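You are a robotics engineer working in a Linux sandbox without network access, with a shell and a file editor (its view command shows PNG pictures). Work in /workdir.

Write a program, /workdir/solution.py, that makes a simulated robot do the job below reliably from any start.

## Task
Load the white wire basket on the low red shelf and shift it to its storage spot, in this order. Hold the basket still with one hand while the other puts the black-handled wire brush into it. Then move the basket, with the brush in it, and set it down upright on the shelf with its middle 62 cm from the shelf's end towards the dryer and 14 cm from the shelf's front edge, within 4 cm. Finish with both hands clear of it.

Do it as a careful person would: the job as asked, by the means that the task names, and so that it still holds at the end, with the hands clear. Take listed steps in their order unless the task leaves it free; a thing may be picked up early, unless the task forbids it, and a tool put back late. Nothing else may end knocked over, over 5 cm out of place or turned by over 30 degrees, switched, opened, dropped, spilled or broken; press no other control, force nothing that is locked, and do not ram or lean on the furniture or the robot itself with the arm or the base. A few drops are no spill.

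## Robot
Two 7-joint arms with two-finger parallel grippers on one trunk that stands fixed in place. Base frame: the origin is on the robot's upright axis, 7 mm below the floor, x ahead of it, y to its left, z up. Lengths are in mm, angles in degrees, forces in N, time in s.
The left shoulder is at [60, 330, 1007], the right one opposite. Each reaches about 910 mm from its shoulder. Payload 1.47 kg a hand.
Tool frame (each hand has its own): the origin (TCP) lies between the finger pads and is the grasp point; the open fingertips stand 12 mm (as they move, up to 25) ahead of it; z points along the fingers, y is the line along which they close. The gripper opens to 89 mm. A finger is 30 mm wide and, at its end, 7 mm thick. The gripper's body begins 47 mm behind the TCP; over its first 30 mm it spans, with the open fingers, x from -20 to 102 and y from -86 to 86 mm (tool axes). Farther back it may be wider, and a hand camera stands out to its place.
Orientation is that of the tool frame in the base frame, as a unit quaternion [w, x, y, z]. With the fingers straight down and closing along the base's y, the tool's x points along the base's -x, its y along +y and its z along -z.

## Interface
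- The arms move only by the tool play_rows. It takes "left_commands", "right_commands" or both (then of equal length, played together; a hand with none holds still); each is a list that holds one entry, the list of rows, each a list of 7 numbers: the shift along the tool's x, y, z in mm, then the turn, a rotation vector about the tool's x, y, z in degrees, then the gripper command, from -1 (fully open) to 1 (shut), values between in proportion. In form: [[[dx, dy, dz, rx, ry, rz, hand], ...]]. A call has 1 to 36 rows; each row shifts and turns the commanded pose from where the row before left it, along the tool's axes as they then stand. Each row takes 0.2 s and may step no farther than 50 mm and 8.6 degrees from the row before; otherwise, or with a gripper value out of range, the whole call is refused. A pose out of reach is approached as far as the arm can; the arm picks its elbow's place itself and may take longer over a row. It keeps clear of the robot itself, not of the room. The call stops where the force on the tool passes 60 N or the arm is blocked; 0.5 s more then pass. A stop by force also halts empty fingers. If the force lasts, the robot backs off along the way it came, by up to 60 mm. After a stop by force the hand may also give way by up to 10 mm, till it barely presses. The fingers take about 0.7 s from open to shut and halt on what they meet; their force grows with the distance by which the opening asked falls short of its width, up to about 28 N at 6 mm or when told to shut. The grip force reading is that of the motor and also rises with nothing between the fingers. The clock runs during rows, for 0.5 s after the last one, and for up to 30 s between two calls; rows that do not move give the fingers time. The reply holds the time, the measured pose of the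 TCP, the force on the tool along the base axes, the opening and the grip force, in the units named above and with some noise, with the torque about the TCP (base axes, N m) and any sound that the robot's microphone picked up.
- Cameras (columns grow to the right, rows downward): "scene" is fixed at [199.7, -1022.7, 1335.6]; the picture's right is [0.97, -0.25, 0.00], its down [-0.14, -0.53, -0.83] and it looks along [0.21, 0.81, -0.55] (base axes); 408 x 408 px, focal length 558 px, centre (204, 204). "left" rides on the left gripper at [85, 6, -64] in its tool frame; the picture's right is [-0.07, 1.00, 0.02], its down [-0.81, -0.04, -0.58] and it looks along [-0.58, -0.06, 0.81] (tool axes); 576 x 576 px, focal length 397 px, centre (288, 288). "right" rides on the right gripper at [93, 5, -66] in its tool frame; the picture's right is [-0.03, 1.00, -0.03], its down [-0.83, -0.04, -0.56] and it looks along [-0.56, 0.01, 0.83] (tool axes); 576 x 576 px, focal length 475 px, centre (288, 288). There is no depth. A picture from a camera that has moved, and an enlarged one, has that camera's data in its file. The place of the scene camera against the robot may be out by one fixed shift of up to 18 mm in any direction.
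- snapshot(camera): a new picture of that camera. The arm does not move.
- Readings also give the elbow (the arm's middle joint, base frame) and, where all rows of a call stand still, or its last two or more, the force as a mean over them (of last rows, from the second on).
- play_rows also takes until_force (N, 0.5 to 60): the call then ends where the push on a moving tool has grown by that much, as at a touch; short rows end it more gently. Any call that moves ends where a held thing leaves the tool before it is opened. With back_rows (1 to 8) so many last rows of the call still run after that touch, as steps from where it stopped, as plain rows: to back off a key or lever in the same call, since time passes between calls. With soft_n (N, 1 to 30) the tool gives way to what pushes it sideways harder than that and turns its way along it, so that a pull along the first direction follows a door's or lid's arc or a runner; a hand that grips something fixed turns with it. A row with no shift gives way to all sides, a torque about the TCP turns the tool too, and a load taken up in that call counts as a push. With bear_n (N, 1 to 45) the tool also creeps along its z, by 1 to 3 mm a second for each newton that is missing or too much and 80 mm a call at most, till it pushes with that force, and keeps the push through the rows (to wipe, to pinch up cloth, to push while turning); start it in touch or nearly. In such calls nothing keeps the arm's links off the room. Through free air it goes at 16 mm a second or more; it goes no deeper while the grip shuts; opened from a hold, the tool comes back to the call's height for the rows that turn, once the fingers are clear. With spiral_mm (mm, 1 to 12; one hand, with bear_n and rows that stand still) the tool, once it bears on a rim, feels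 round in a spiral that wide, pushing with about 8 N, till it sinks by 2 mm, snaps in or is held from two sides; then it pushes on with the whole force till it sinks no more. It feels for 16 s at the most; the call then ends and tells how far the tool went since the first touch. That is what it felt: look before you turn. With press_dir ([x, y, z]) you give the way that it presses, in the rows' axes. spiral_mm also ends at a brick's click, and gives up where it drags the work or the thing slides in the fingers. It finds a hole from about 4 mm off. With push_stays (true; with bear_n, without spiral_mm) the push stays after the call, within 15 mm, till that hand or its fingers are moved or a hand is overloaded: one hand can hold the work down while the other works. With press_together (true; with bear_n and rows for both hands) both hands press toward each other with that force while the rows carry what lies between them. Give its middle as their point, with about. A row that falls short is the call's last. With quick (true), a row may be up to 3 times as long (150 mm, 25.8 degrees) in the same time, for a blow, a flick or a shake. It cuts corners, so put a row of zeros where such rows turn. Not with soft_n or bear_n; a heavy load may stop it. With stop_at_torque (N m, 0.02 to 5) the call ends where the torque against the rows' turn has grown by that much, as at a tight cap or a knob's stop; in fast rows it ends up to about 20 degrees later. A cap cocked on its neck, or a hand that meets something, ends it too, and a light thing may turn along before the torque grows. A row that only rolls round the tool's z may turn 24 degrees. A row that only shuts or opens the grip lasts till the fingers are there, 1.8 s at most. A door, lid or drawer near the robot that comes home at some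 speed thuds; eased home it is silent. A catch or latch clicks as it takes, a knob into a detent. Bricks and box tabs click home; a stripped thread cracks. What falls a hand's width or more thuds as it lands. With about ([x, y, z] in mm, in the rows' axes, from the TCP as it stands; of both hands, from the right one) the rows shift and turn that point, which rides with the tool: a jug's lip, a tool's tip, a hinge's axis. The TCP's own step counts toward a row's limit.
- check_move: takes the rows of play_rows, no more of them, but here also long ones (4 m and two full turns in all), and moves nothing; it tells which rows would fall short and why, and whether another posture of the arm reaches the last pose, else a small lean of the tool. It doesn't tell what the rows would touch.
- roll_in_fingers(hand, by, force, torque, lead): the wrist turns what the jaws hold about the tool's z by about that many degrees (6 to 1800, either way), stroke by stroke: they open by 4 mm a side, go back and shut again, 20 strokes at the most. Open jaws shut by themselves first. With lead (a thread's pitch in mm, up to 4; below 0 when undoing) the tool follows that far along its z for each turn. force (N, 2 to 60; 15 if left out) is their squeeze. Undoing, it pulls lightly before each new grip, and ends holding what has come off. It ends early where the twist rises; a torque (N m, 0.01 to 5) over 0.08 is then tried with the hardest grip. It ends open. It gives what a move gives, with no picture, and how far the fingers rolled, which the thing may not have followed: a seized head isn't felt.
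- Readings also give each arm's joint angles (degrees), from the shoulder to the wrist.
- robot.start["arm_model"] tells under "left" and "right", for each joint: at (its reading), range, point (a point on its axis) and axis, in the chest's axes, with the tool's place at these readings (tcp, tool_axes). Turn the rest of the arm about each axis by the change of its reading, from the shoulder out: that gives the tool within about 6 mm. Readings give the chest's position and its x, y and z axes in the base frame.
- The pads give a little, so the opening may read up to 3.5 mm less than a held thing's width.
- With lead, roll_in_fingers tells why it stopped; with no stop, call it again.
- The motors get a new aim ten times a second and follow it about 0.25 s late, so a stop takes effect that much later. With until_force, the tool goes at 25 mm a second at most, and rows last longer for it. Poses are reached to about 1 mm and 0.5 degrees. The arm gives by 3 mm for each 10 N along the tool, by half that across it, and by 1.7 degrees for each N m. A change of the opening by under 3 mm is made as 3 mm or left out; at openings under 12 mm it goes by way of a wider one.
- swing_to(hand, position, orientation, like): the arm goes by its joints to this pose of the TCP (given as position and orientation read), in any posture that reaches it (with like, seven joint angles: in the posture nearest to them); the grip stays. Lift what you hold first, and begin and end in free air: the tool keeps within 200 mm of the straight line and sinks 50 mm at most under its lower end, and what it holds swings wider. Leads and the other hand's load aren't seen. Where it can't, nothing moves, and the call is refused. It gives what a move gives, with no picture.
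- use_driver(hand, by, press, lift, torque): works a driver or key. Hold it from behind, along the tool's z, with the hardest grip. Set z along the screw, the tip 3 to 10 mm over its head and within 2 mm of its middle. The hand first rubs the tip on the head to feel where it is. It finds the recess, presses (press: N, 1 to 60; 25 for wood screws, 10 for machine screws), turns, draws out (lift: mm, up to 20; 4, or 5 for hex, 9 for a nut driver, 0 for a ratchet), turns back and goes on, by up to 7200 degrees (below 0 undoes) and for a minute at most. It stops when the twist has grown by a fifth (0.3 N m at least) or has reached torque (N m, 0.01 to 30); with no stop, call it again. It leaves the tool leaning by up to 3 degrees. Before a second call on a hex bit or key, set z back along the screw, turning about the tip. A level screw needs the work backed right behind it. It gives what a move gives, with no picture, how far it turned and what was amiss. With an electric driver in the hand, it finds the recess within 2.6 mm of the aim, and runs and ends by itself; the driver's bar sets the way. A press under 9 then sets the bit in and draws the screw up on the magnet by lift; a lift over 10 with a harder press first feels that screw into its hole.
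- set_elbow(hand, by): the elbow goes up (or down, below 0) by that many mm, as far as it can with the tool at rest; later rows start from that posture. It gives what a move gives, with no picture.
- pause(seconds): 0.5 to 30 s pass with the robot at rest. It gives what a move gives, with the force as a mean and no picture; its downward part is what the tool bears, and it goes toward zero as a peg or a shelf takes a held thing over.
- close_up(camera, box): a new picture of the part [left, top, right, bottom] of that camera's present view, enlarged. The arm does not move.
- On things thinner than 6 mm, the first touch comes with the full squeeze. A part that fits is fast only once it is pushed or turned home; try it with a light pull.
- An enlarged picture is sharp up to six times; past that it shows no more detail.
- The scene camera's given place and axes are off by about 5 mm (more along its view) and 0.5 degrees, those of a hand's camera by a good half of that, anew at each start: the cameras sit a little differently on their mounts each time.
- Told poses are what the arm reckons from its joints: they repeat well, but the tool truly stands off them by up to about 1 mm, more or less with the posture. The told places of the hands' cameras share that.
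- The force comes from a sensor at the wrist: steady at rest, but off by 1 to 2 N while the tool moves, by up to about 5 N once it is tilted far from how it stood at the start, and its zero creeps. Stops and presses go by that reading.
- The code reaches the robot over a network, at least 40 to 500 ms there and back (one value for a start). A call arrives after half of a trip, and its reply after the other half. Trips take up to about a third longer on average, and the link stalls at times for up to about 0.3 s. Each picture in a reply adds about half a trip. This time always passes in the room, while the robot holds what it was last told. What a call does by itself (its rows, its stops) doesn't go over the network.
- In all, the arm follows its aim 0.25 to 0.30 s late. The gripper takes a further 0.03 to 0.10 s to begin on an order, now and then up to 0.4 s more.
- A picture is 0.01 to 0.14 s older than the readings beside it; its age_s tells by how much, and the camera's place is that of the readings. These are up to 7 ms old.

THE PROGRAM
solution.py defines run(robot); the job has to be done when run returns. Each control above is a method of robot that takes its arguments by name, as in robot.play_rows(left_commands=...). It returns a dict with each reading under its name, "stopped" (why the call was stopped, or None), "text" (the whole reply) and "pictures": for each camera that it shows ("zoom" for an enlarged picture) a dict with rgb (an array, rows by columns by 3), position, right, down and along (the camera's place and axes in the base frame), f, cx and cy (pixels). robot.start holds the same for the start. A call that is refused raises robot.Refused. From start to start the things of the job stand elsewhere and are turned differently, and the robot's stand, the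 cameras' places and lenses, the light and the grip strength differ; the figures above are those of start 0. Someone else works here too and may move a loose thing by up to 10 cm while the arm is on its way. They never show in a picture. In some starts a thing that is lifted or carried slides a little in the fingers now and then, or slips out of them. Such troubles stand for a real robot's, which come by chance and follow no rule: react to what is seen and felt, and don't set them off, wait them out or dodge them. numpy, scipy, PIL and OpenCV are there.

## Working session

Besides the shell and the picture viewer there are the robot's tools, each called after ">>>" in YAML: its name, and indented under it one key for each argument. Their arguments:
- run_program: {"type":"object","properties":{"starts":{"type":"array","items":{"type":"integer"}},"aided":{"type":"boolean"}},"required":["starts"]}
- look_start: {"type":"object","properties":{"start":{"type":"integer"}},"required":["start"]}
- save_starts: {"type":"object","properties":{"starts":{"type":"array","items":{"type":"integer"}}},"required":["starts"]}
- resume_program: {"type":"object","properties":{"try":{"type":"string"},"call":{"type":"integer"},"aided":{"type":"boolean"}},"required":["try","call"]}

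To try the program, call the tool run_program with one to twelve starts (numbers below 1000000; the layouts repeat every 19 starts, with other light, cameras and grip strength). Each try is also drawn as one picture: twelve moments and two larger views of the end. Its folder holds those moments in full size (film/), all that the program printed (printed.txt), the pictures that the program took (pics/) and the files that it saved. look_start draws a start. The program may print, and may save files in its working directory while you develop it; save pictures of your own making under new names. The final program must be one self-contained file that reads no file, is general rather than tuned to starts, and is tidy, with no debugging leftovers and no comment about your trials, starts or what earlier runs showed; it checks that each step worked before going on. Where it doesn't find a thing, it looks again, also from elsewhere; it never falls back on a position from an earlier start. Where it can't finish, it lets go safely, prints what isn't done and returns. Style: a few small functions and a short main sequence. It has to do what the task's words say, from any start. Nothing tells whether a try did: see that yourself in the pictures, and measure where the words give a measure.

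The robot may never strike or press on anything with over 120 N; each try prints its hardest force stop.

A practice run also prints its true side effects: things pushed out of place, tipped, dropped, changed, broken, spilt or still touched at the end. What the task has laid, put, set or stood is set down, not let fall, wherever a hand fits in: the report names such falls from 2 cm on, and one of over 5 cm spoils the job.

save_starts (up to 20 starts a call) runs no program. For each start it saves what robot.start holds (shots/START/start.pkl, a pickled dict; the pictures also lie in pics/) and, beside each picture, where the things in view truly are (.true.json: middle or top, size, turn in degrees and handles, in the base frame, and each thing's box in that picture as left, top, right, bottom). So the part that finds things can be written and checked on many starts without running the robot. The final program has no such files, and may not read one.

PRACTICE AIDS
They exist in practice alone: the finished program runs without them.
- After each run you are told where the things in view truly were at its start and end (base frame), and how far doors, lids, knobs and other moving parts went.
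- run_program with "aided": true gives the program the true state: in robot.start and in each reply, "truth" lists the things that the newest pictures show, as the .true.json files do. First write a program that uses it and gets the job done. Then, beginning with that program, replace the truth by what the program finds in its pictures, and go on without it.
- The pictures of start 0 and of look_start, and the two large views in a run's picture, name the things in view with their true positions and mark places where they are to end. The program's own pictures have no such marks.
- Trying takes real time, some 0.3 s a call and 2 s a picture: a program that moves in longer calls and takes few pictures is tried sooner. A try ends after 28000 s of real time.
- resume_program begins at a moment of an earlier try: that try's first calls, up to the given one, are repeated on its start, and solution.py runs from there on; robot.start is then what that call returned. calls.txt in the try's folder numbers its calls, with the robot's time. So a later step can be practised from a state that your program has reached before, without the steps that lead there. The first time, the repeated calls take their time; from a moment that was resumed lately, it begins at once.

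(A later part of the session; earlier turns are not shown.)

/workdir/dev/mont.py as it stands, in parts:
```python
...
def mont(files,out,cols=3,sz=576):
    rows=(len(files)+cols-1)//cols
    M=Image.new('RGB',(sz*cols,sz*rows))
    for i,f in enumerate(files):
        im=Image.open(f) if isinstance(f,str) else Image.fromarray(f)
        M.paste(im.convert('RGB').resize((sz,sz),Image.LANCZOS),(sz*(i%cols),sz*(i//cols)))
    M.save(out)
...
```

View /workdir/dev/m2.png

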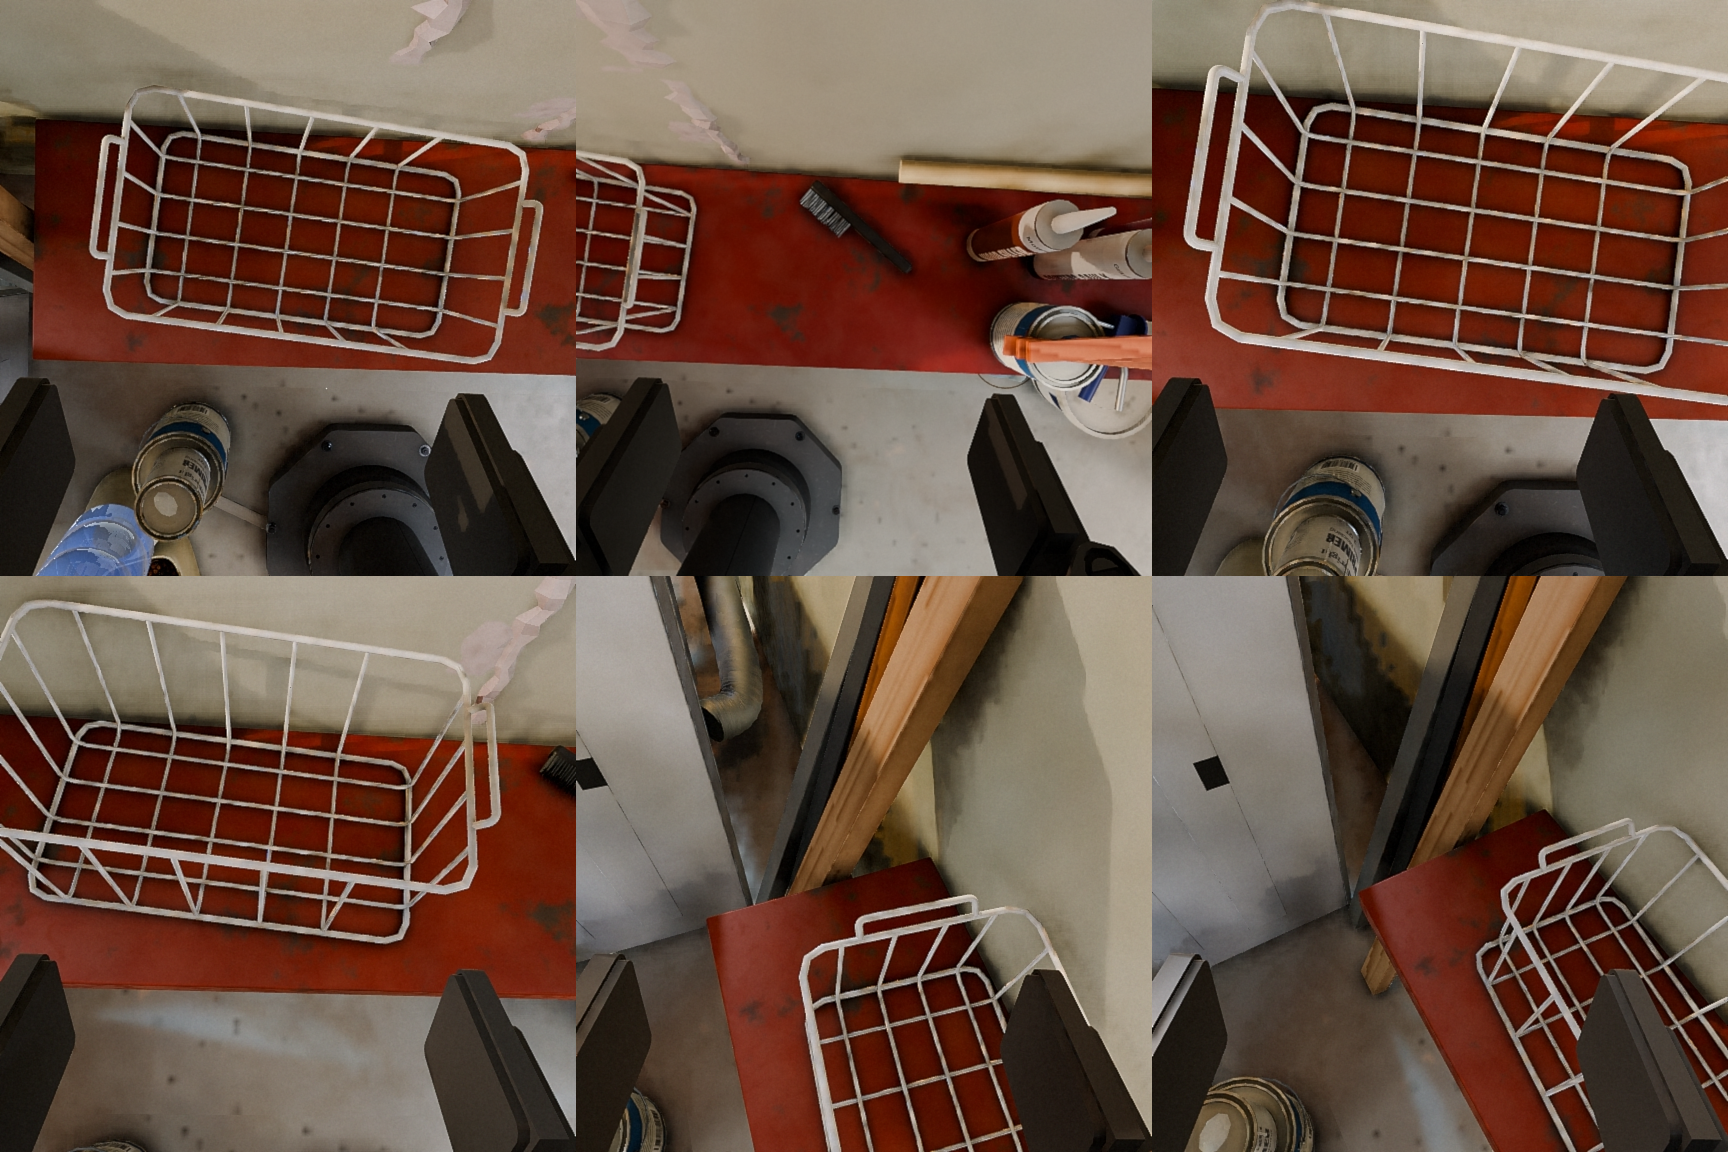

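View /workdir/dev/m.png

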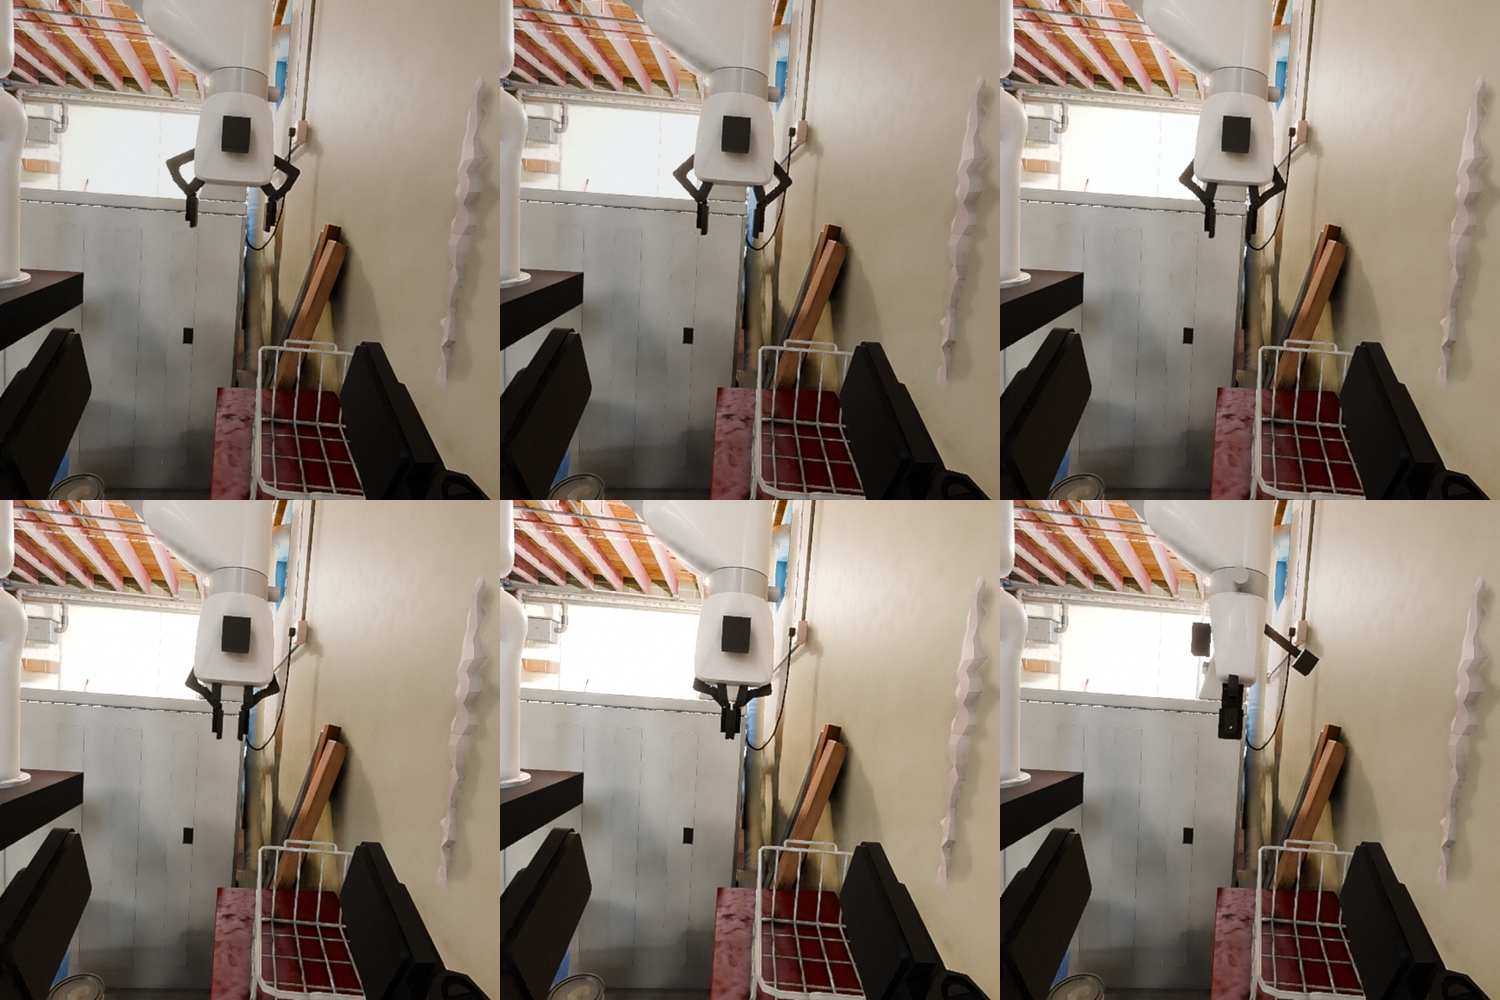

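```bash
cd /workdir && cat > dev/fit0.py <<'E'
import pickle,numpy as np,cv2,sys
from scipy.ndimage import map_coordinates
from scipy.optimize import least_squares
sys.path.insert(0,'dev'); from mont import mont
P=pickle.load(open('runs/004_start6/pics.pkl','rb'))
V=[p for p in P if p['cam']=='left']
def proj(p,X):
    d=X-p['position']; z=d@p['along']; return np.stack([p['cx']+p['f']*(d@p['right'])/z-.5,p['cy']+p['f']*(d@p['down'])/z-.5],-1),z
names='x y z yaw A1 B1 H r1 A0 B0 r0 sa0 sa1 sb0 sb1 hb ho hz hz1 zc zl dx dy dz rx ry rz'.split()
x0=np.array([612,215,474,-5,172,100,147,25,158,88,20,50,55,35,40,50,20,17,17,0,0,0,0,0,0,0,0.])
def segs(x):
    d=dict(zip(names,x)); S=[]
    def ring(A,B,r,z,w):
        pts=[]
        for k,(sa,sb) in enumerate([(1,1),(-1,1),(-1,-1),(1,-1)]):
            for t in (0,45,90):
                t=np.radians(t+90*k); pts.append([sa*(A-r)+r*np.cos(t),sb*(B-r)+r*np.sin(t),z])
        for i in range(12): S.append((pts[i],pts[(i+1)%12],w,3 if i%3<2 else 24))
    ring(d['A1'],d['B1'],d['r1'],d['H'],6); ring(d['A0'],d['B0'],d['r0'],0,5)
    for k in range(-2,3):
        S.append(([k*d['sa0'],-d['B0'],d['zc']],[k*d['sa0'],d['B0'],d['zc']],3,10))
        for s in(1,-1): S.append(([k*d['sa0'],s*d['B0'],0],[k*d['sa1'],s*d['B1'],d['H']],3,8))
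    for k in (-1.5,-.5,.5,1.5):
        S.append(([-d['A0'],k*d['sb0'],d['zl']],[d['A0'],k*d['sb0'],d['zl']],3,12))
        for s in(1,-1): S.append(([s*d['A0'],k*d['sb0'],0],[s*d['A1'],k*d['sb1'],d['H']],3,8))
    for s in(1,-1):
        S.append(([s*(d['A1']+d['ho']),-d['hb'],d['H']+d['hz']],[s*(d['A1']+d['ho']),d['hb'],d['H']+d['hz']],5,10))
        for t in(1,-1): S.append(([s*(d['A1']+d['ho']),t*d['hb'],d['H']+d['hz']],[s*d['A1'],t*d['hb'],d['H']],5,3))
    a=np.radians(d['yaw']+90); R=np.array([[np.cos(a),-np.sin(a),0],[np.sin(a),np.cos(a),0],[0,0,1]])
    X=[];T=[];W=[]
    for p,q,w,n in S:
        p=R@p+x[:3];q=R@q+x[:3]
        for t in (np.arange(n)+.5)/n: X.append(p+t*(q-p)); T.append((q-p)/np.linalg.norm(q-p)); W.append(w)
    return np.array(X),np.array(T),np.array(W)
from scipy.spatial.transform import Rotation as Rot
def adj(p,x):
    M=np.array([p['right'],p['down'],p['along']]); M2=Rot.from_rotvec(np.radians(x[-3:])).as_matrix()@M
    return dict(p,position=p['position']+x[-6:-3]@M,right=M2[0],down=M2[1],along=M2[2])
x=x0.copy()
for R in (12,12,8,6,4,3,3):
    X,T,W=segs(x); obs=[]
    for p in V:
        g=np.log(cv2.GaussianBlur(p['rgb'][...,1].astype(np.float32),(0,0),1)+10)
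        q=adj(p,x); uv,z=proj(q,X); t=proj(q,X+T)[0]-uv; t/=np.linalg.norm(t,axis=1)[:,None]; n=t[:,::-1]*[1,-1]
        o=np.arange(-R,R+.1,.25); hw=W*p['f']/z/2
        def smp(e): c=uv[:,None]+n[:,None]*(o[None]+e[:,None])[...,None]; return map_coordinates(g,[c[...,1],c[...,0]],order=1,mode='nearest')
        l=smp(-hw+1)-smp(-hw-1); r=smp(hw-1)-smp(hw+1); resp=np.sqrt(np.clip(l,0,9)*np.clip(r,0,9))
        k=resp.argmax(1); ok=(resp.max(1)>.06)&(uv>5).all(1)&(uv<570).all(1)
        obs.append((ok,n[ok],(uv+n*o[k][:,None])[ok]))
    def res(x):
        X=segs(x)[0]; return np.concatenate([((proj(adj(p,x),X[ok])[0]-m)*n).sum(1) for p,(ok,n,m) in zip(V,obs)]+[x[-6:-3]/3,x[-3:]/.3,(x-x0)*.01])
    s=least_squares(res,x,loss='cauchy',f_scale=R/5); x=s.x; print(R,np.median(np.abs(s.fun)))
print(dict(zip(names,np.round(x,1).tolist())))
ims=[]
for p in [V[0],V[2],V[3],V[5]]:
    im=cv2.resize(p['rgb'],None,fx=1.5,fy=1.5)
    for u in proj(adj(p,x),segs(x)[0])[0]: cv2.circle(im,tuple(np.round((u+.5)*1.5-.5).astype(int).tolist()),1,(0,0,255),-1)
    ims.append(im)
mont(ims[2:],'dev/m.png',2,864)
E
python3 dev/fit0.py
```

```text
12 0.8754819047270659
12 0.7907864256183281
8 0.6425531010080711
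6 0.5352939349593469
4 0.46083745538033183
3 0.42070083834794153
3 0.4388194677255863
{'x': 611.9, 'y': 213.8, 'z': 475.4, 'yaw': -5.2, 'A1': 179.7, 'B1': 100.0, 'H': 149.6, 'r1': 20.1, 'A0': 179.7, 'B0': 99.9, 'r0': 22.7, 'sa0': 49.9, 'sa1': 49.8, 'sb0': 43.8, 'sb1': 43.5, 'hb': 50.0, 'ho': 12.1, 'hz': 11.9, 'hz1': 17.0, 'zc': -2.8, 'zl': 6.1, 'dx': 3.9, 'dy': 0.8, 'dz': 0.8, 'rx': -0.2, 'ry': 0.1, 'rz': 0.0}
```

View /workdir/dev/m.png

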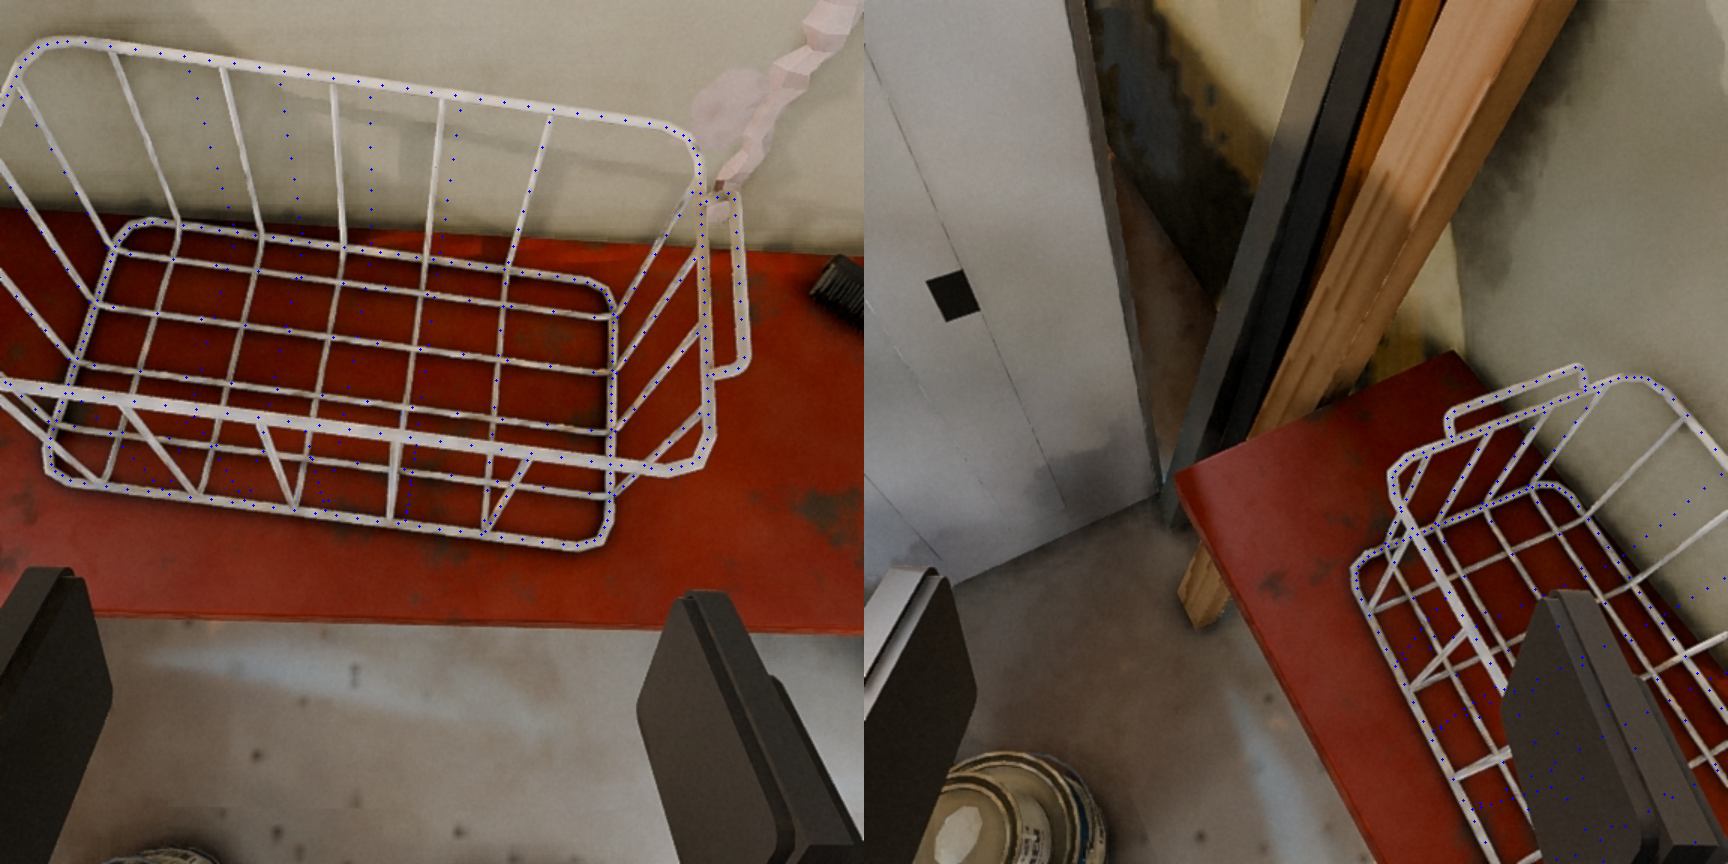

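```bash
cd /workdir && cat > dev/motion.py <<'E'
import numpy as np, pickle
from scipy.spatial.transform import Rotation
HANDS=('left','right'); FULL_GAP=89.
def axes(pose): return Rotation.from_euler('ZXY',np.asarray(pose)[...,3:]+[0,180,0],degrees=True)
class Rig:
    def __init__(s,robot):
        s.robot=robot; s.reading=robot.start; s.gap=dict.fromkeys(HANDS,FULL_GAP); s.pics=[]
        s.yaw={h:robot.start[h+'_joint angles'][6] for h in HANDS}
    def pose(s,h):
        w,x,y,z=s.reading[h+'_orientation']
        yaw,roll,pitch=(Rotation.from_quat([x,y,z,w])*Rotation.from_euler('X',180,degrees=True)).as_euler('ZXY',degrees=True)
        s.yaw[h]+=(yaw-s.yaw[h]+180)%360-180
        return np.array([*s.reading[h+'_position'],s.yaw[h],roll,-pitch])
    def rows(s,h,path):
        R=axes(path); shift=R[:-1].inv().apply(np.diff(path[:,:3],axis=0)); turn=(R[:-1].inv()*R[1:]).as_rotvec(degrees=True)
        return np.c_[shift,turn,np.full(len(shift),1-2*s.gap[h]/FULL_GAP)].tolist()
    def move(s,goals,step=35,**opt):
        now={h:s.pose(h) for h in goals}
        n=int(max(max(np.linalg.norm((g-now[h])[:3])/step,np.abs((g-now[h])[3:]).sum()/8) for h,g in goals.items()))+1
        s.reading=s.robot.play_rows(**{h+'_commands':[s.rows(h,np.linspace(now[h],g,n+1))] for h,g in goals.items()},**opt)
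        for h,g in goals.items():
            s.yaw[h]=g[3]; s.log.append(f"{h[0]} {np.round(g).astype(int)} err {np.round(s.pose(h)-g,1)} q {np.round(s.reading[h+'_joint angles']).astype(int)} {s.reading['stopped']} {s.reading['time']}")
    log=[]
    def jaws(s,gaps):
        s.gap.update(gaps); s.reading=s.robot.play_rows(**{h+'_commands':[[[0]*6+[1-2*g/FULL_GAP]]] for h,g in gaps.items()})
    def snap(s,c,tag=''):
        r=s.robot.snapshot(camera=c); s.pics.append(dict(r['pictures'][c],cam=c,tag=tag,truth=r.get('truth'),state={k:v for k,v in s.reading.items() if k not in('pictures','text','truth')})); return r
    def save(s): pickle.dump(s.pics,open('pics.pkl','wb')); open('log.txt','w').write('\n'.join(s.log))
def thing(r,n): return next(t for t in r['truth'] if t['name']==n)
def shelf_frame(r):
    sh=thing(r,'low red shelf'); a=np.radians(sh['yaw']); n=np.array([np.cos(a),np.sin(a),0]); l=np.array([-np.sin(a),np.cos(a),0])
    return (lambda u,v,z: np.array(sh['top'])+l*(840-u)+n*(v-140)+[0,0,z]), sh['yaw']
E
cat dev/motion.py - > solution.py <<'E'
def run(robot):
    g=Rig(robot); S,yaw=shelf_frame(robot.start)
    for c,p in robot.start['pictures'].items(): g.pics.append(dict(p,cam=c,tag='start',truth=robot.start['truth']))
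    known={t['name']:t for t in robot.start['truth']}
    def snap(c,tag):
        known.update({t['name']:t for t in g.snap(c,tag)['truth']})
    g.move({'left':np.r_[430,220,960,0,0,25],'right':np.r_[430,-220,960,0,0,25]})
    for h in HANDS: snap(h,'lookout')
    snap('scene','lookout')
    for i,(a,b) in enumerate(((240,640),(400,820))):
        g.move({'left':np.r_[S(a,80,480),yaw,0,28],'right':np.r_[S(b,80,480),yaw,0,28]})
        for h in HANDS: snap(h,'survey')
    g.jaws({'left':50,'right':50})
    b=known['freezer basket']; by=(b['yaw']-yaw+90)%180-90+yaw; l=np.array([-np.sin(np.radians(by)),np.cos(np.radians(by)),0])
    def end(s):
        p=np.r_[np.array(b['centre'])+s*186*l+[0,0,74],by,0,30]; p[:3]-=80*axes(p).apply([0,0,1]); return p
    r=known['wire brush']; ry=(r['yaw']-yaw+100)%180-100+yaw
    g.move({'left':end(1),'right':np.r_[np.array(r['centre'])+[-20,0,340],ry,0,20]})
    snap('left','end'); snap('right','above')
    g.move({'right':np.r_[S(700,80,420),yaw,0,28]})
    g.move({'right':end(-1)}); snap('right','end')
    g.save()
E
```

```text
(no output)
```

>>> run_program:
  starts: [0,1,2,3,4,5,6,7,8,9]
  aided: true

```text
start 0: the program ran to its end; ended at 15 s after 17 calls; force stops 0; side effects: none; picture: runs/005_start0/film.png
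truly, at the start (base frame, mm): wire brush middle [474.0, -263.0, 486.0], turned 79.0 degrees; freezer basket middle [483.0, 119.0, 562.0], turned -170.0 degrees; low red shelf top [500.0, -369.0, 477.0], turned -3.0 degrees; wood filler tube middle [547.0, -462.0, 621.0], turned -49.0 degrees; stir stick middle [417.0, -558.0, 614.0], turned 2.0 degrees; stir stick middle [410.0, -550.0, 598.0], turned -6.0 degrees; painters caulk tube middle [555.0, -590.0, 621.0], turned -106.0 degrees
truly, at the end (base frame, mm): wire brush middle [474.0, -263.0, 486.0], turned 79.0 degrees; freezer basket middle [483.0, 119.0, 562.0], turned -170.0 degrees; low red shelf top [500.0, -369.0, 477.0], turned -3.0 degrees; wood filler tube middle [547.0, -462.0, 621.0], turned -49.0 degrees; stir stick middle [417.0, -558.0, 614.0], turned 2.0 degrees; stir stick middle [410.0, -550.0, 598.0], turned -6.0 degrees

start 1: the program ran to its end; ended at 14 s after 17 calls; force stops 0; side effects: none; picture: runs/005_start1/film.png
truly, at the start (base frame, mm): wire brush middle [477.0, -400.0, 475.0], turned -21.0 degrees; freezer basket middle [532.0, 64.0, 550.0], turned -28.0 degrees; low red shelf top [506.0, -419.0, 466.0], turned -5.0 degrees; stir stick middle [415.0, -604.0, 604.0], turned 0.0 degrees; stir stick middle [411.0, -600.0, 595.0], turned -4.0 degrees; stir stick middle [408.0, -595.0, 588.0], turned -8.0 degrees; fire stop tube middle [505.0, -686.0, 620.0], turned -78.0 degrees; enamel paint can middle [413.0, -576.0, 526.0], turned -85.0 degrees; caulking gun trigger middle [345.0, -712.0, 495.0], turned to -0.0 degrees (shut 0.0, open 20.0); wood filler tube middle [532.0, -506.0, 620.0], turned -119.0 degrees; painters caulk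 tube middle [572.0, -615.0, 620.0], turned -61.0 degrees; caulking gun middle [357.0, -761.0, 495.0], turned -19.0 degrees; interior paint can middle [438.0, -1010.0, 754.0], turned -103.0 degrees; used caulk cartridge middle [381.0, -828.0, 491.0], turned -19.0 degrees
truly, at the end (base frame, mm): wire brush middle [477.0, -400.0, 475.0], turned -21.0 degrees; freezer basket middle [532.0, 64.0, 550.0], turned -28.0 degrees; low red shelf top [506.0, -419.0, 466.0], turned -5.0 degrees; stir stick middle [415.0, -604.0, 604.0], turned 0.0 degrees; stir stick middle [411.0, -600.0, 595.0], turned -4.0 degrees; stir stick middle [408.0, -595.0, 588.0], turned -8.0 degrees; wood filler tube middle [532.0, -506.0, 620.0], turned -119.0 degrees; enamel paint can middle [413.0, -576.0, 526.0], turned -85.0 degrees; painters caulk tube middle [572.0, -615.0, 620.0], turned -61.0 degrees; fire stop tube middle [505.0, -686.0, 620.0], turned -78.0 degrees
truly, parts that move: caulking gun trigger turns from 0 (shut) to 20 (open) degrees: -0 at the start, -0 to -0 on the way, -0 at the end

start 2: the program ran to its end; ended at 18 s after 17 calls; force stops 0; side effects: none; picture: runs/005_start2/film.png
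truly, at the start (base frame, mm): wire brush middle [528.0, -324.0, 473.0], turned 134.0 degrees; freezer basket middle [526.0, 39.0, 549.0], turned 166.0 degrees; low red shelf top [563.0, -360.0, 464.0], turned 3.0 degrees; stir stick middle [500.0, -556.0, 599.0], turned 8.0 degrees; stir stick middle [495.0, -552.0, 589.0], turned 4.0 degrees; stir stick middle [491.0, -548.0, 583.0], turned 0.0 degrees; caulking gun trigger middle [445.0, -672.0, 493.0], turned to -0.0 degrees (shut 0.0, open 20.0); enamel paint can middle [494.0, -528.0, 522.0], turned -77.0 degrees; fire stop tube middle [608.0, -679.0, 608.0], turned -92.0 degrees; caulking gun middle [464.0, -719.0, 493.0], turned -11.0 degrees; used caulk cartridge middle [496.0, -782.0, 489.0], turned -11.0 degrees; painters caulk tube middle [644.0, -572.0, 608.0], turned -70.0 degrees
truly, at the end (base frame, mm): wire brush middle [528.0, -324.0, 473.0], turned 134.0 degrees; freezer basket middle [526.0, 39.0, 549.0], turned 166.0 degrees; low red shelf top [563.0, -360.0, 464.0], turned 3.0 degrees; stir stick middle [500.0, -556.0, 599.0], turned 8.0 degrees; stir stick middle [495.0, -552.0, 589.0], turned 4.0 degrees; stir stick middle [491.0, -548.0, 583.0], turned 0.0 degrees; enamel paint can middle [494.0, -528.0, 522.0], turned -77.0 degrees; wood filler tube middle [631.0, -451.0, 608.0], turned -51.0 degrees
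truly, parts that move: caulking gun trigger turns from 0 (shut) to 20 (open) degrees: -0 at the start, -0 to -0 on the way, -0 at the end

start 3: the program ran to its end; ended at 12 s after 17 calls; force stops 0; side effects: none; picture: runs/005_start3/film.png
truly, at the start (base frame, mm): wire brush middle [530.0, -63.0, 480.0], turned -1.0 degrees; freezer basket middle [523.0, 271.0, 556.0], turned 180.0 degrees; low red shelf top [611.0, -270.0, 471.0], turned 4.0 degrees; wood filler tube middle [706.0, -358.0, 625.0], turned -121.0 degrees; painters caulk tube middle [678.0, -451.0, 625.0], turned -49.0 degrees
truly, at the end (base frame, mm): wire brush middle [530.0, -63.0, 480.0], turned -1.0 degrees; freezer basket middle [523.0, 271.0, 556.0], turned 180.0 degrees; low red shelf top [611.0, -270.0, 471.0], turned 4.0 degrees; wood filler tube middle [706.0, -358.0, 625.0], turned -121.0 degrees; stir stick middle [550.0, -467.0, 605.0], turned 9.0 degrees; stir stick middle [545.0, -463.0, 596.0], turned 5.0 degrees; stir stick middle [541.0, -459.0, 590.0], turned 1.0 degrees; painters caulk tube middle [678.0, -451.0, 625.0], turned -49.0 degrees

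start 4: the program ran to its end; ended at 13 s after 17 calls; force stops 0; side effects: none; picture: runs/005_start4/film.png
truly, at the start (base frame, mm): wire brush middle [561.0, -256.0, 480.0], turned -10.0 degrees; freezer basket middle [477.0, 178.0, 556.0], turned 1.0 degrees; low red shelf top [563.0, -337.0, 471.0], turned 5.0 degrees; wood filler tube middle [599.0, -422.0, 607.0], turned -108.0 degrees
truly, at the end (base frame, mm): wire brush middle [561.0, -256.0, 480.0], turned -10.0 degrees; freezer basket middle [477.0, 178.0, 556.0], turned 1.0 degrees; low red shelf top [563.0, -337.0, 471.0], turned 5.0 degrees

start 5: the program ran to its end; ended at 14 s after 17 calls; force stops 0; side effects: none; picture: runs/005_start5/film.png
truly, at the start (base frame, mm): wire brush middle [532.0, -225.0, 474.0], turned -132.0 degrees; freezer basket middle [525.0, 148.0, 550.0], turned -169.0 degrees; low red shelf top [482.0, -425.0, 465.0], turned -7.0 degrees; wood filler tube middle [530.0, -511.0, 610.0], turned -89.0 degrees
truly, at the end (base frame, mm): wire brush middle [532.0, -225.0, 474.0], turned -132.0 degrees; freezer basket middle [525.0, 148.0, 550.0], turned -169.0 degrees; low red shelf top [482.0, -425.0, 465.0], turned -7.0 degrees

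start 6: the program ran to its end; ended at 12 s after 17 calls; force stops 0; side effects: none; picture: runs/005_start6/film.png
truly, at the start (base frame, mm): wire brush middle [655.0, -206.0, 480.0], turned 52.0 degrees; freezer basket middle [612.0, 215.0, 555.0], turned 175.0 degrees; low red shelf top [595.0, -305.0, 471.0], turned 0.0 degrees; wood filler tube middle [652.0, -398.0, 614.0], turned -105.0 degrees
truly, at the end (base frame, mm): wire brush middle [655.0, -206.0, 480.0], turned 52.0 degrees; freezer basket middle [612.0, 215.0, 555.0], turned 175.0 degrees; low red shelf top [595.0, -305.0, 471.0], turned 0.0 degrees; wood filler tube middle [652.0, -398.0, 614.0], turned -105.0 degrees

start 7: the program ran to its end; ended at 16 s after 17 calls; force stops 0; side effects: none; picture: runs/005_start7/film.png
truly, at the start (base frame, mm): wire brush middle [457.0, -346.0, 469.0], turned -75.0 degrees; freezer basket middle [524.0, 120.0, 545.0], turned -6.0 degrees; low red shelf top [477.0, -398.0, 460.0], turned -6.0 degrees
truly, at the end (base frame, mm): wire brush middle [457.0, -346.0, 469.0], turned -75.0 degrees; freezer basket middle [524.0, 120.0, 545.0], turned -6.0 degrees; low red shelf top [477.0, -398.0, 460.0], turned -6.0 degrees

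start 8: the program ran to its end; ended at 11 s after 17 calls; force stops 0; side effects: none; picture: runs/005_start8/film.png
truly, at the start (base frame, mm): wire brush middle [539.0, -74.0, 485.0], turned -172.0 degrees; freezer basket middle [499.0, 345.0, 561.0], turned -2.0 degrees; low red shelf top [553.0, -281.0, 476.0], turned 3.0 degrees; wood filler tube middle [616.0, -342.0, 627.0], turned -81.0 degrees
truly, at the end (base frame, mm): wire brush middle [539.0, -74.0, 485.0], turned -172.0 degrees; freezer basket middle [499.0, 345.0, 561.0], turned -2.0 degrees; low red shelf top [553.0, -281.0, 476.0], turned 3.0 degrees; wood filler tube middle [616.0, -342.0, 627.0], turned -81.0 degrees

start 9: the program ran to its end; ended at 13 s after 17 calls; force stops 0; side effects: none; picture: runs/005_start9/film.png
truly, at the start (base frame, mm): wire brush middle [432.0, -273.0, 470.0], turned -175.0 degrees; freezer basket middle [487.0, 226.0, 546.0], turned -164.0 degrees; low red shelf top [491.0, -349.0, 461.0], turned -2.0 degrees; wood filler tube middle [511.0, -452.0, 600.0], turned -62.0 degrees
truly, at the end (base frame, mm): wire brush middle [432.0, -273.0, 470.0], turned -175.0 degrees; freezer basket middle [487.0, 226.0, 546.0], turned -164.0 degrees; low red shelf top [491.0, -349.0, 461.0], turned -2.0 degrees; wood filler tube middle [511.0, -452.0, 600.0], turned -62.0 degrees
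```

>>> run_program:
  starts: [10,11,12,13,14,15,16,17,18]
  aided: true

```text
start 10: the program ran to its end; ended at 14 s after 17 calls; force stops 0; side effects: none; picture: runs/006_start10/film.png
truly, at the start (base frame, mm): wire brush middle [455.0, -332.0, 471.0], turned -89.0 degrees; freezer basket middle [506.0, 118.0, 547.0], turned -6.0 degrees; low red shelf top [464.0, -400.0, 462.0], turned -6.0 degrees
truly, at the end (base frame, mm): wire brush middle [455.0, -332.0, 471.0], turned -89.0 degrees; freezer basket middle [506.0, 118.0, 547.0], turned -6.0 degrees; low red shelf top [464.0, -400.0, 462.0], turned -6.0 degrees

start 11: the program ran to its end; ended at 9 s after 17 calls; force stops 0; side effects: none; picture: runs/006_start11/film.png
truly, at the start (base frame, mm): wire brush middle [483.0, -321.0, 478.0], turned 78.0 degrees; freezer basket middle [541.0, 109.0, 554.0], turned -11.0 degrees; low red shelf top [521.0, -441.0, 469.0], turned -5.0 degrees; wood filler tube middle [589.0, -512.0, 607.0], turned -73.0 degrees
truly, at the end (base frame, mm): wire brush middle [483.0, -321.0, 478.0], turned 78.0 degrees; freezer basket middle [541.0, 109.0, 554.0], turned -11.0 degrees; low red shelf top [521.0, -441.0, 469.0], turned -5.0 degrees

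start 12: the program ran to its end; ended at 9 s after 17 calls; force stops 0; side effects: none; picture: runs/006_start12/film.png
truly, at the start (base frame, mm): wire brush middle [445.0, -179.0, 489.0], turned -167.0 degrees; freezer basket middle [498.0, 103.0, 564.0], turned 170.0 degrees; low red shelf top [496.0, -415.0, 480.0], turned -4.0 degrees; wood filler tube middle [564.0, -534.0, 614.0], turned -60.0 degrees; painters caulk tube middle [549.0, -614.0, 614.0], turned -83.0 degrees
truly, at the end (base frame, mm): wire brush middle [445.0, -179.0, 489.0], turned -167.0 degrees; freezer basket middle [498.0, 103.0, 564.0], turned 170.0 degrees; low red shelf top [496.0, -415.0, 480.0], turned -4.0 degrees; wood filler tube middle [564.0, -534.0, 614.0], turned -60.0 degrees

start 13: the program ran to its end; ended at 14 s after 17 calls; force stops 0; side effects: none; picture: runs/006_start13/film.png
truly, at the start (base frame, mm): wire brush middle [468.0, -227.0, 475.0], turned 3.0 degrees; freezer basket middle [514.0, 153.0, 551.0], turned -4.0 degrees; low red shelf top [522.0, -418.0, 466.0], turned -5.0 degrees
truly, at the end (base frame, mm): wire brush middle [468.0, -227.0, 475.0], turned 3.0 degrees; freezer basket middle [514.0, 153.0, 551.0], turned -4.0 degrees; low red shelf top [522.0, -418.0, 466.0], turned -5.0 degrees

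start 14: the program ran to its end; ended at 17 s after 17 calls; force stops 0; side effects: none; picture: runs/006_start14/film.png
truly, at the start (base frame, mm): wire brush middle [283.0, -515.0, 478.0], turned 106.0 degrees; freezer basket middle [616.0, -209.0, 553.0], turned -37.0 degrees; low red shelf top [227.0, -634.0, 469.0], turned -41.0 degrees; stir stick middle [45.0, -731.0, 605.0], turned -36.0 degrees; stir stick middle [44.0, -725.0, 595.0], turned -40.0 degrees; stir stick middle [44.0, -719.0, 589.0], turned -44.0 degrees; painters caulk tube middle [152.0, -842.0, 613.0], turned -177.0 degrees; wood filler tube middle [211.0, -786.0, 613.0], turned -89.0 degrees; fire stop tube middle [25.0, -888.0, 613.0], turned -150.0 degrees; enamel paint can middle [60.0, -707.0, 528.0], turned -121.0 degrees; caulking gun trigger middle [-76.0, -776.0, 498.0], turned to -0.0 degrees (shut 0.0, open 20.0); caulking gun middle [-95.0, -823.0, 498.0], turned -55.0 degrees; interior paint can middle [-139.0, -1051.0, 757.0], turned -141.0 degrees; used caulk cartridge middle [-115.0, -890.0, 494.0], turned -55.0 degrees
truly, at the end (base frame, mm): wire brush middle [283.0, -515.0, 478.0], turned 106.0 degrees; freezer basket middle [616.0, -209.0, 553.0], turned -37.0 degrees; low red shelf top [227.0, -634.0, 469.0], turned -41.0 degrees
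truly, parts that move: caulking gun trigger turns from 0 (shut) to 20 (open) degrees: -0 at the start, -0 to -0 on the way, -0 at the end

start 15: the program ran to its end; ended at 13 s after 17 calls; force stops 0; side effects: none; picture: runs/006_start15/film.png
truly, at the start (base frame, mm): wire brush middle [523.0, -204.0, 489.0], turned 180.0 degrees; freezer basket middle [548.0, 187.0, 565.0], turned 171.0 degrees; low red shelf top [510.0, -340.0, 480.0], turned -2.0 degrees
truly, at the end (base frame, mm): wire brush middle [523.0, -204.0, 489.0], turned 180.0 degrees; freezer basket middle [548.0, 187.0, 565.0], turned 171.0 degrees; low red shelf top [510.0, -340.0, 480.0], turned -2.0 degrees

start 16: the program ran to its end; ended at 12 s after 17 calls; force stops 0; side effects: none; picture: runs/006_start16/film.png
truly, at the start (base frame, mm): wire brush middle [586.0, -80.0, 489.0], turned -94.0 degrees; freezer basket middle [520.0, 275.0, 564.0], turned 27.0 degrees; low red shelf top [592.0, -258.0, 480.0], turned 6.0 degrees
truly, at the end (base frame, mm): wire brush middle [586.0, -80.0, 489.0], turned -94.0 degrees; freezer basket middle [520.0, 275.0, 564.0], turned 27.0 degrees; low red shelf top [592.0, -258.0, 480.0], turned 6.0 degrees

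start 17: the program ran to its end; ended at 14 s after 17 calls; force stops 0; side effects: none; picture: runs/006_start17/film.png
truly, at the start (base frame, mm): wire brush middle [511.0, -246.0, 479.0], turned 128.0 degrees; freezer basket middle [553.0, 130.0, 555.0], turned -8.0 degrees; low red shelf top [550.0, -370.0, 470.0], turned -2.0 degrees; wood filler tube middle [546.0, -454.0, 616.0], turned -45.0 degrees; stir stick middle [471.0, -560.0, 610.0], turned 3.0 degrees; stir stick middle [466.0, -556.0, 601.0], turned -1.0 degrees; stir stick middle [462.0, -552.0, 595.0], turned -5.0 degrees
truly, at the end (base frame, mm): wire brush middle [511.0, -246.0, 479.0], turned 128.0 degrees; freezer basket middle [553.0, 130.0, 555.0], turned -8.0 degrees; low red shelf top [550.0, -370.0, 470.0], turned -2.0 degrees; wood filler tube middle [546.0, -454.0, 616.0], turned -45.0 degrees

start 18: the program ran to its end; ended at 17 s after 17 calls; force stops 0; side effects: none; picture: runs/006_start18/film.png
truly, at the start (base frame, mm): wire brush middle [508.0, -302.0, 476.0], turned -1.0 degrees; freezer basket middle [519.0, 34.0, 552.0], turned -13.0 degrees; low red shelf top [557.0, -385.0, 467.0], turned 1.0 degrees; wood filler tube middle [600.0, -456.0, 623.0], turned -71.0 degrees; stir stick middle [486.0, -579.0, 606.0], turned 6.0 degrees; stir stick middle [482.0, -575.0, 597.0], turned 2.0 degrees; stir stick middle [478.0, -571.0, 591.0], turned -2.0 degrees; painters caulk tube middle [637.0, -581.0, 623.0], turned -127.0 degrees; enamel paint can middle [482.0, -551.0, 528.0], turned -79.0 degrees
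truly, at the end (base frame, mm): wire brush middle [508.0, -302.0, 476.0], turned -1.0 degrees; freezer basket middle [519.0, 34.0, 552.0], turned -13.0 degrees; low red shelf top [557.0, -385.0, 467.0], turned 1.0 degrees; wood filler tube middle [600.0, -456.0, 623.0], turned -71.0 degrees; stir stick middle [482.0, -575.0, 597.0], turned 2.0 degrees; stir stick middle [478.0, -571.0, 591.0], turned -2.0 degrees
```

```bash
cd /workdir; cat runs/005_start14/log.txt; echo; cat runs/005_start8/log.txt | tail -4; python3 - <<'E'
import pickle,sys; sys.path.insert(0,'dev'); from mont import mont
mont([[p for p in pickle.load(open(f'runs/005_start{s}/pics.pkl','rb')) if p['tag']=='survey'][1]['rgb'] for s in range(19)],'dev/m.png',5,384)
E
```

```text
l [466 532 704  -2   0  30] err [-2.370e+01 -1.813e+02  2.369e+02  8.840e+01  2.000e-01 -1.640e+01] q [-69 -40  65 137  25  62  65] None 8.5
r [519 -74 825   8   0  20] err [ -29.5  -63.9   87.6 -116.4   -0.   -10.1] q [ -29   99  121  107  -89  132 -175] None 8.5
r [ 486 -144  896    3    0   28] err [   3.6    6.5   16.6 -111.4   -0.   -18.1] q [ -29   99  121  107  -89  132 -175] None 9.8
r [453 161 704  -2   0  30] err [  36.9 -298.3  208.3 -106.4   -0.   -20.1] q [ -29   99  121  107  -89  132 -175] None 10.7cat: runs/005_start14/log.txt: No such file or directory
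Traceback (most recent call last):
  File "<stdin>", line 2, in <module>
FileNotFoundError: [Errno 2] No such file or directory: 'runs/005_start10/pics.pkl'
```

View /workdir/dev/m.png

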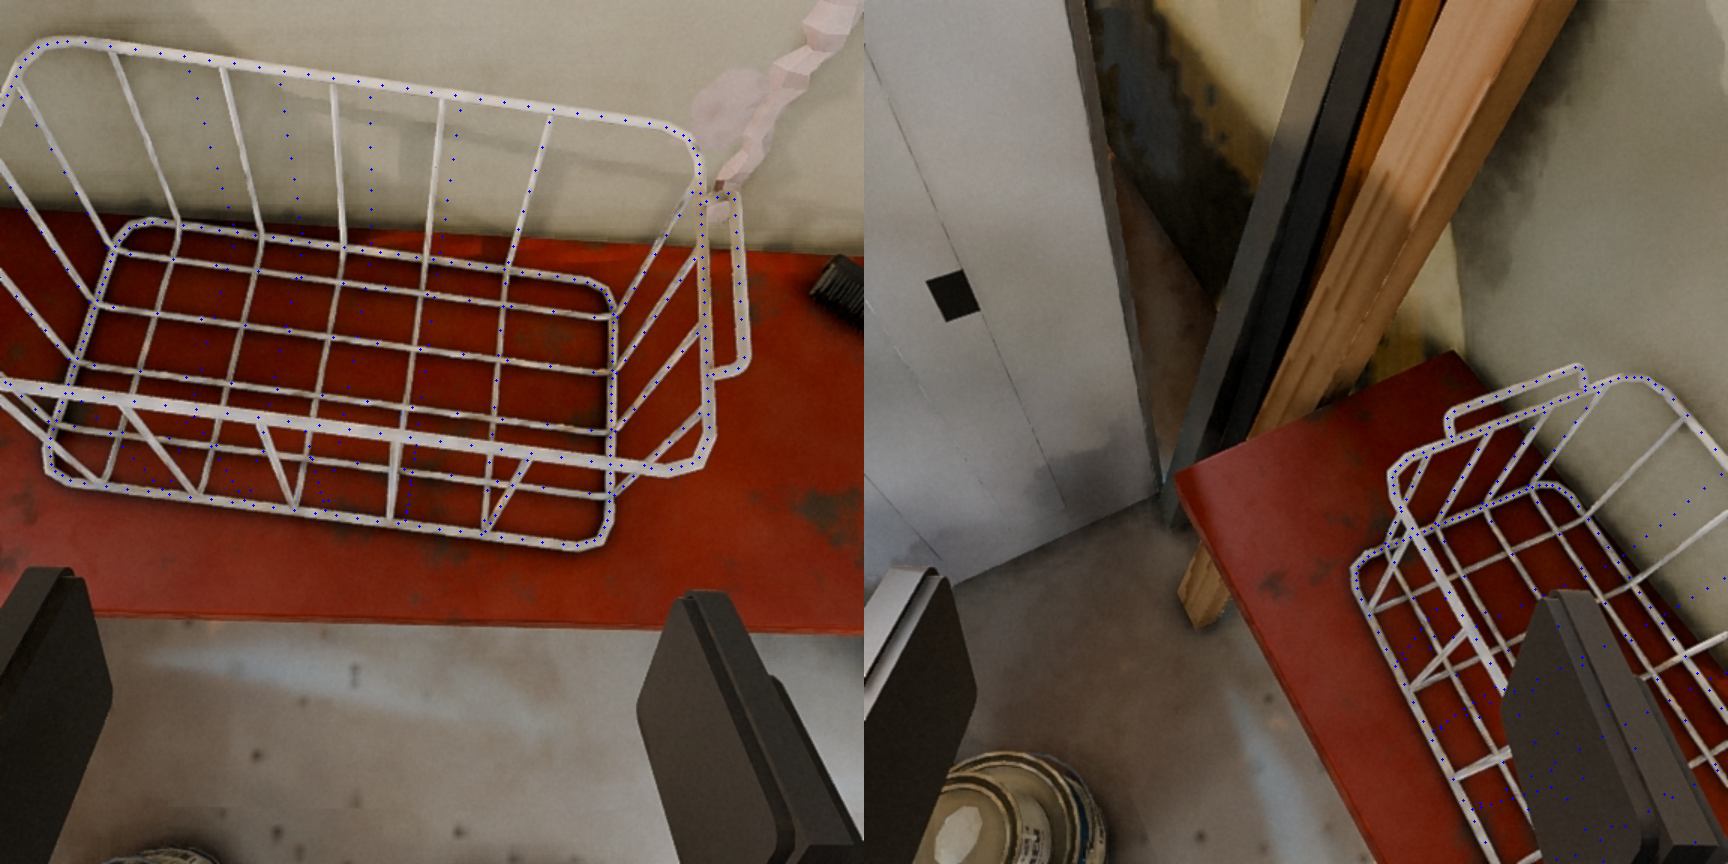

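```bash
cd /workdir && sed -i "s/s.yaw={h:robot.start\[h+'_joint angles'\]\[6\] for h in HANDS}/s.yaw={h:m['at'][6]*m['axis'][6][2] for h,m in robot.start['arm_model'].items()}/" dev/motion.py solution.py && sed -i 's/^HANDS=(.left.,.right.); FULL_GAP=89./&; np.set_printoptions(suppress=True)/' dev/motion.py solution.py && grep -n "s.yaw=" solution.py; rm -rf runs/005_* runs/006_*
```

```text
8:        s.yaw={h:m['at'][6]*m['axis'][6][2] for h,m in robot.start['arm_model'].items()}
```

>>> run_program:
  starts: [8,7,14]
  aided: true

```text
start 8: the program ran to its end; ended at 22 s after 17 calls; force stops 0; side effects: none; picture: runs/007_start8/film.png
truly, at the start (base frame, mm): wire brush middle [539.0, -74.0, 485.0], turned -172.0 degrees; freezer basket middle [499.0, 345.0, 561.0], turned -2.0 degrees; low red shelf top [553.0, -281.0, 476.0], turned 3.0 degrees; wood filler tube middle [616.0, -342.0, 627.0], turned -81.0 degrees
truly, at the end (base frame, mm): wire brush middle [539.0, -74.0, 485.0], turned -172.0 degrees; freezer basket middle [499.0, 345.0, 561.0], turned -2.0 degrees; pine board middle [510.0, 596.0, 422.0], turned -87.0 degrees; walnut batten middle [556.0, 651.0, 442.0], turned -87.0 degrees; bed rail middle [541.0, 693.0, 424.0], turned -87.0 degrees; shelf rail middle [518.0, 739.0, 414.0], turned -87.0 degrees

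start 7: the program ran to its end; ended at 23 s after 17 calls; force stops 0; side effects: none; picture: runs/007_start7/film.png
truly, at the start (base frame, mm): wire brush middle [457.0, -346.0, 469.0], turned -75.0 degrees; freezer basket middle [524.0, 120.0, 545.0], turned -6.0 degrees; low red shelf top [477.0, -398.0, 460.0], turned -6.0 degrees
truly, at the end (base frame, mm): wire brush middle [457.0, -346.0, 469.0], turned -75.0 degrees; freezer basket middle [524.0, 120.0, 545.0], turned -6.0 degrees; low red shelf top [477.0, -398.0, 460.0], turned -6.0 degrees; pine board middle [581.0, 474.0, 407.0], turned -96.0 degrees; shelf rail middle [611.0, 614.0, 416.0], turned -96.0 degrees

start 14: the program ran to its end; ended at 31 s after 17 calls; force stops 0; side effects: none; picture: runs/007_start14/film.png
truly, at the start (base frame, mm): wire brush middle [283.0, -515.0, 478.0], turned 106.0 degrees; freezer basket middle [616.0, -209.0, 553.0], turned -37.0 degrees; low red shelf top [227.0, -634.0, 469.0], turned -41.0 degrees; stir stick middle [45.0, -731.0, 605.0], turned -36.0 degrees; stir stick middle [44.0, -725.0, 595.0], turned -40.0 degrees; stir stick middle [44.0, -719.0, 589.0], turned -44.0 degrees; painters caulk tube middle [152.0, -842.0, 613.0], turned -177.0 degrees; wood filler tube middle [211.0, -786.0, 613.0], turned -89.0 degrees; fire stop tube middle [25.0, -888.0, 613.0], turned -150.0 degrees; enamel paint can middle [60.0, -707.0, 528.0], turned -121.0 degrees; caulking gun trigger middle [-76.0, -776.0, 498.0], turned to -0.0 degrees (shut 0.0, open 20.0); caulking gun middle [-95.0, -823.0, 498.0], turned -55.0 degrees; interior paint can middle [-139.0, -1051.0, 757.0], turned -141.0 degrees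; used caulk cartridge middle [-115.0, -890.0, 494.0], turned -55.0 degrees
truly, at the end (base frame, mm): wire brush middle [283.0, -515.0, 478.0], turned 106.0 degrees; freezer basket middle [616.0, -209.0, 553.0], turned -37.0 degrees; pine board middle [812.0, 21.0, 415.0], turned -131.0 degrees; walnut batten middle [883.0, 28.0, 435.0], turned -131.0 degrees; bed rail middle [902.0, 68.0, 424.0], turned -131.0 degrees; shelf rail middle [914.0, 120.0, 425.0], turned -131.0 degrees
truly, parts that move: caulking gun trigger turns from 0 (shut) to 20 (open) degrees: -0 at the start, -0 to -0 on the way, -0 at the end
```

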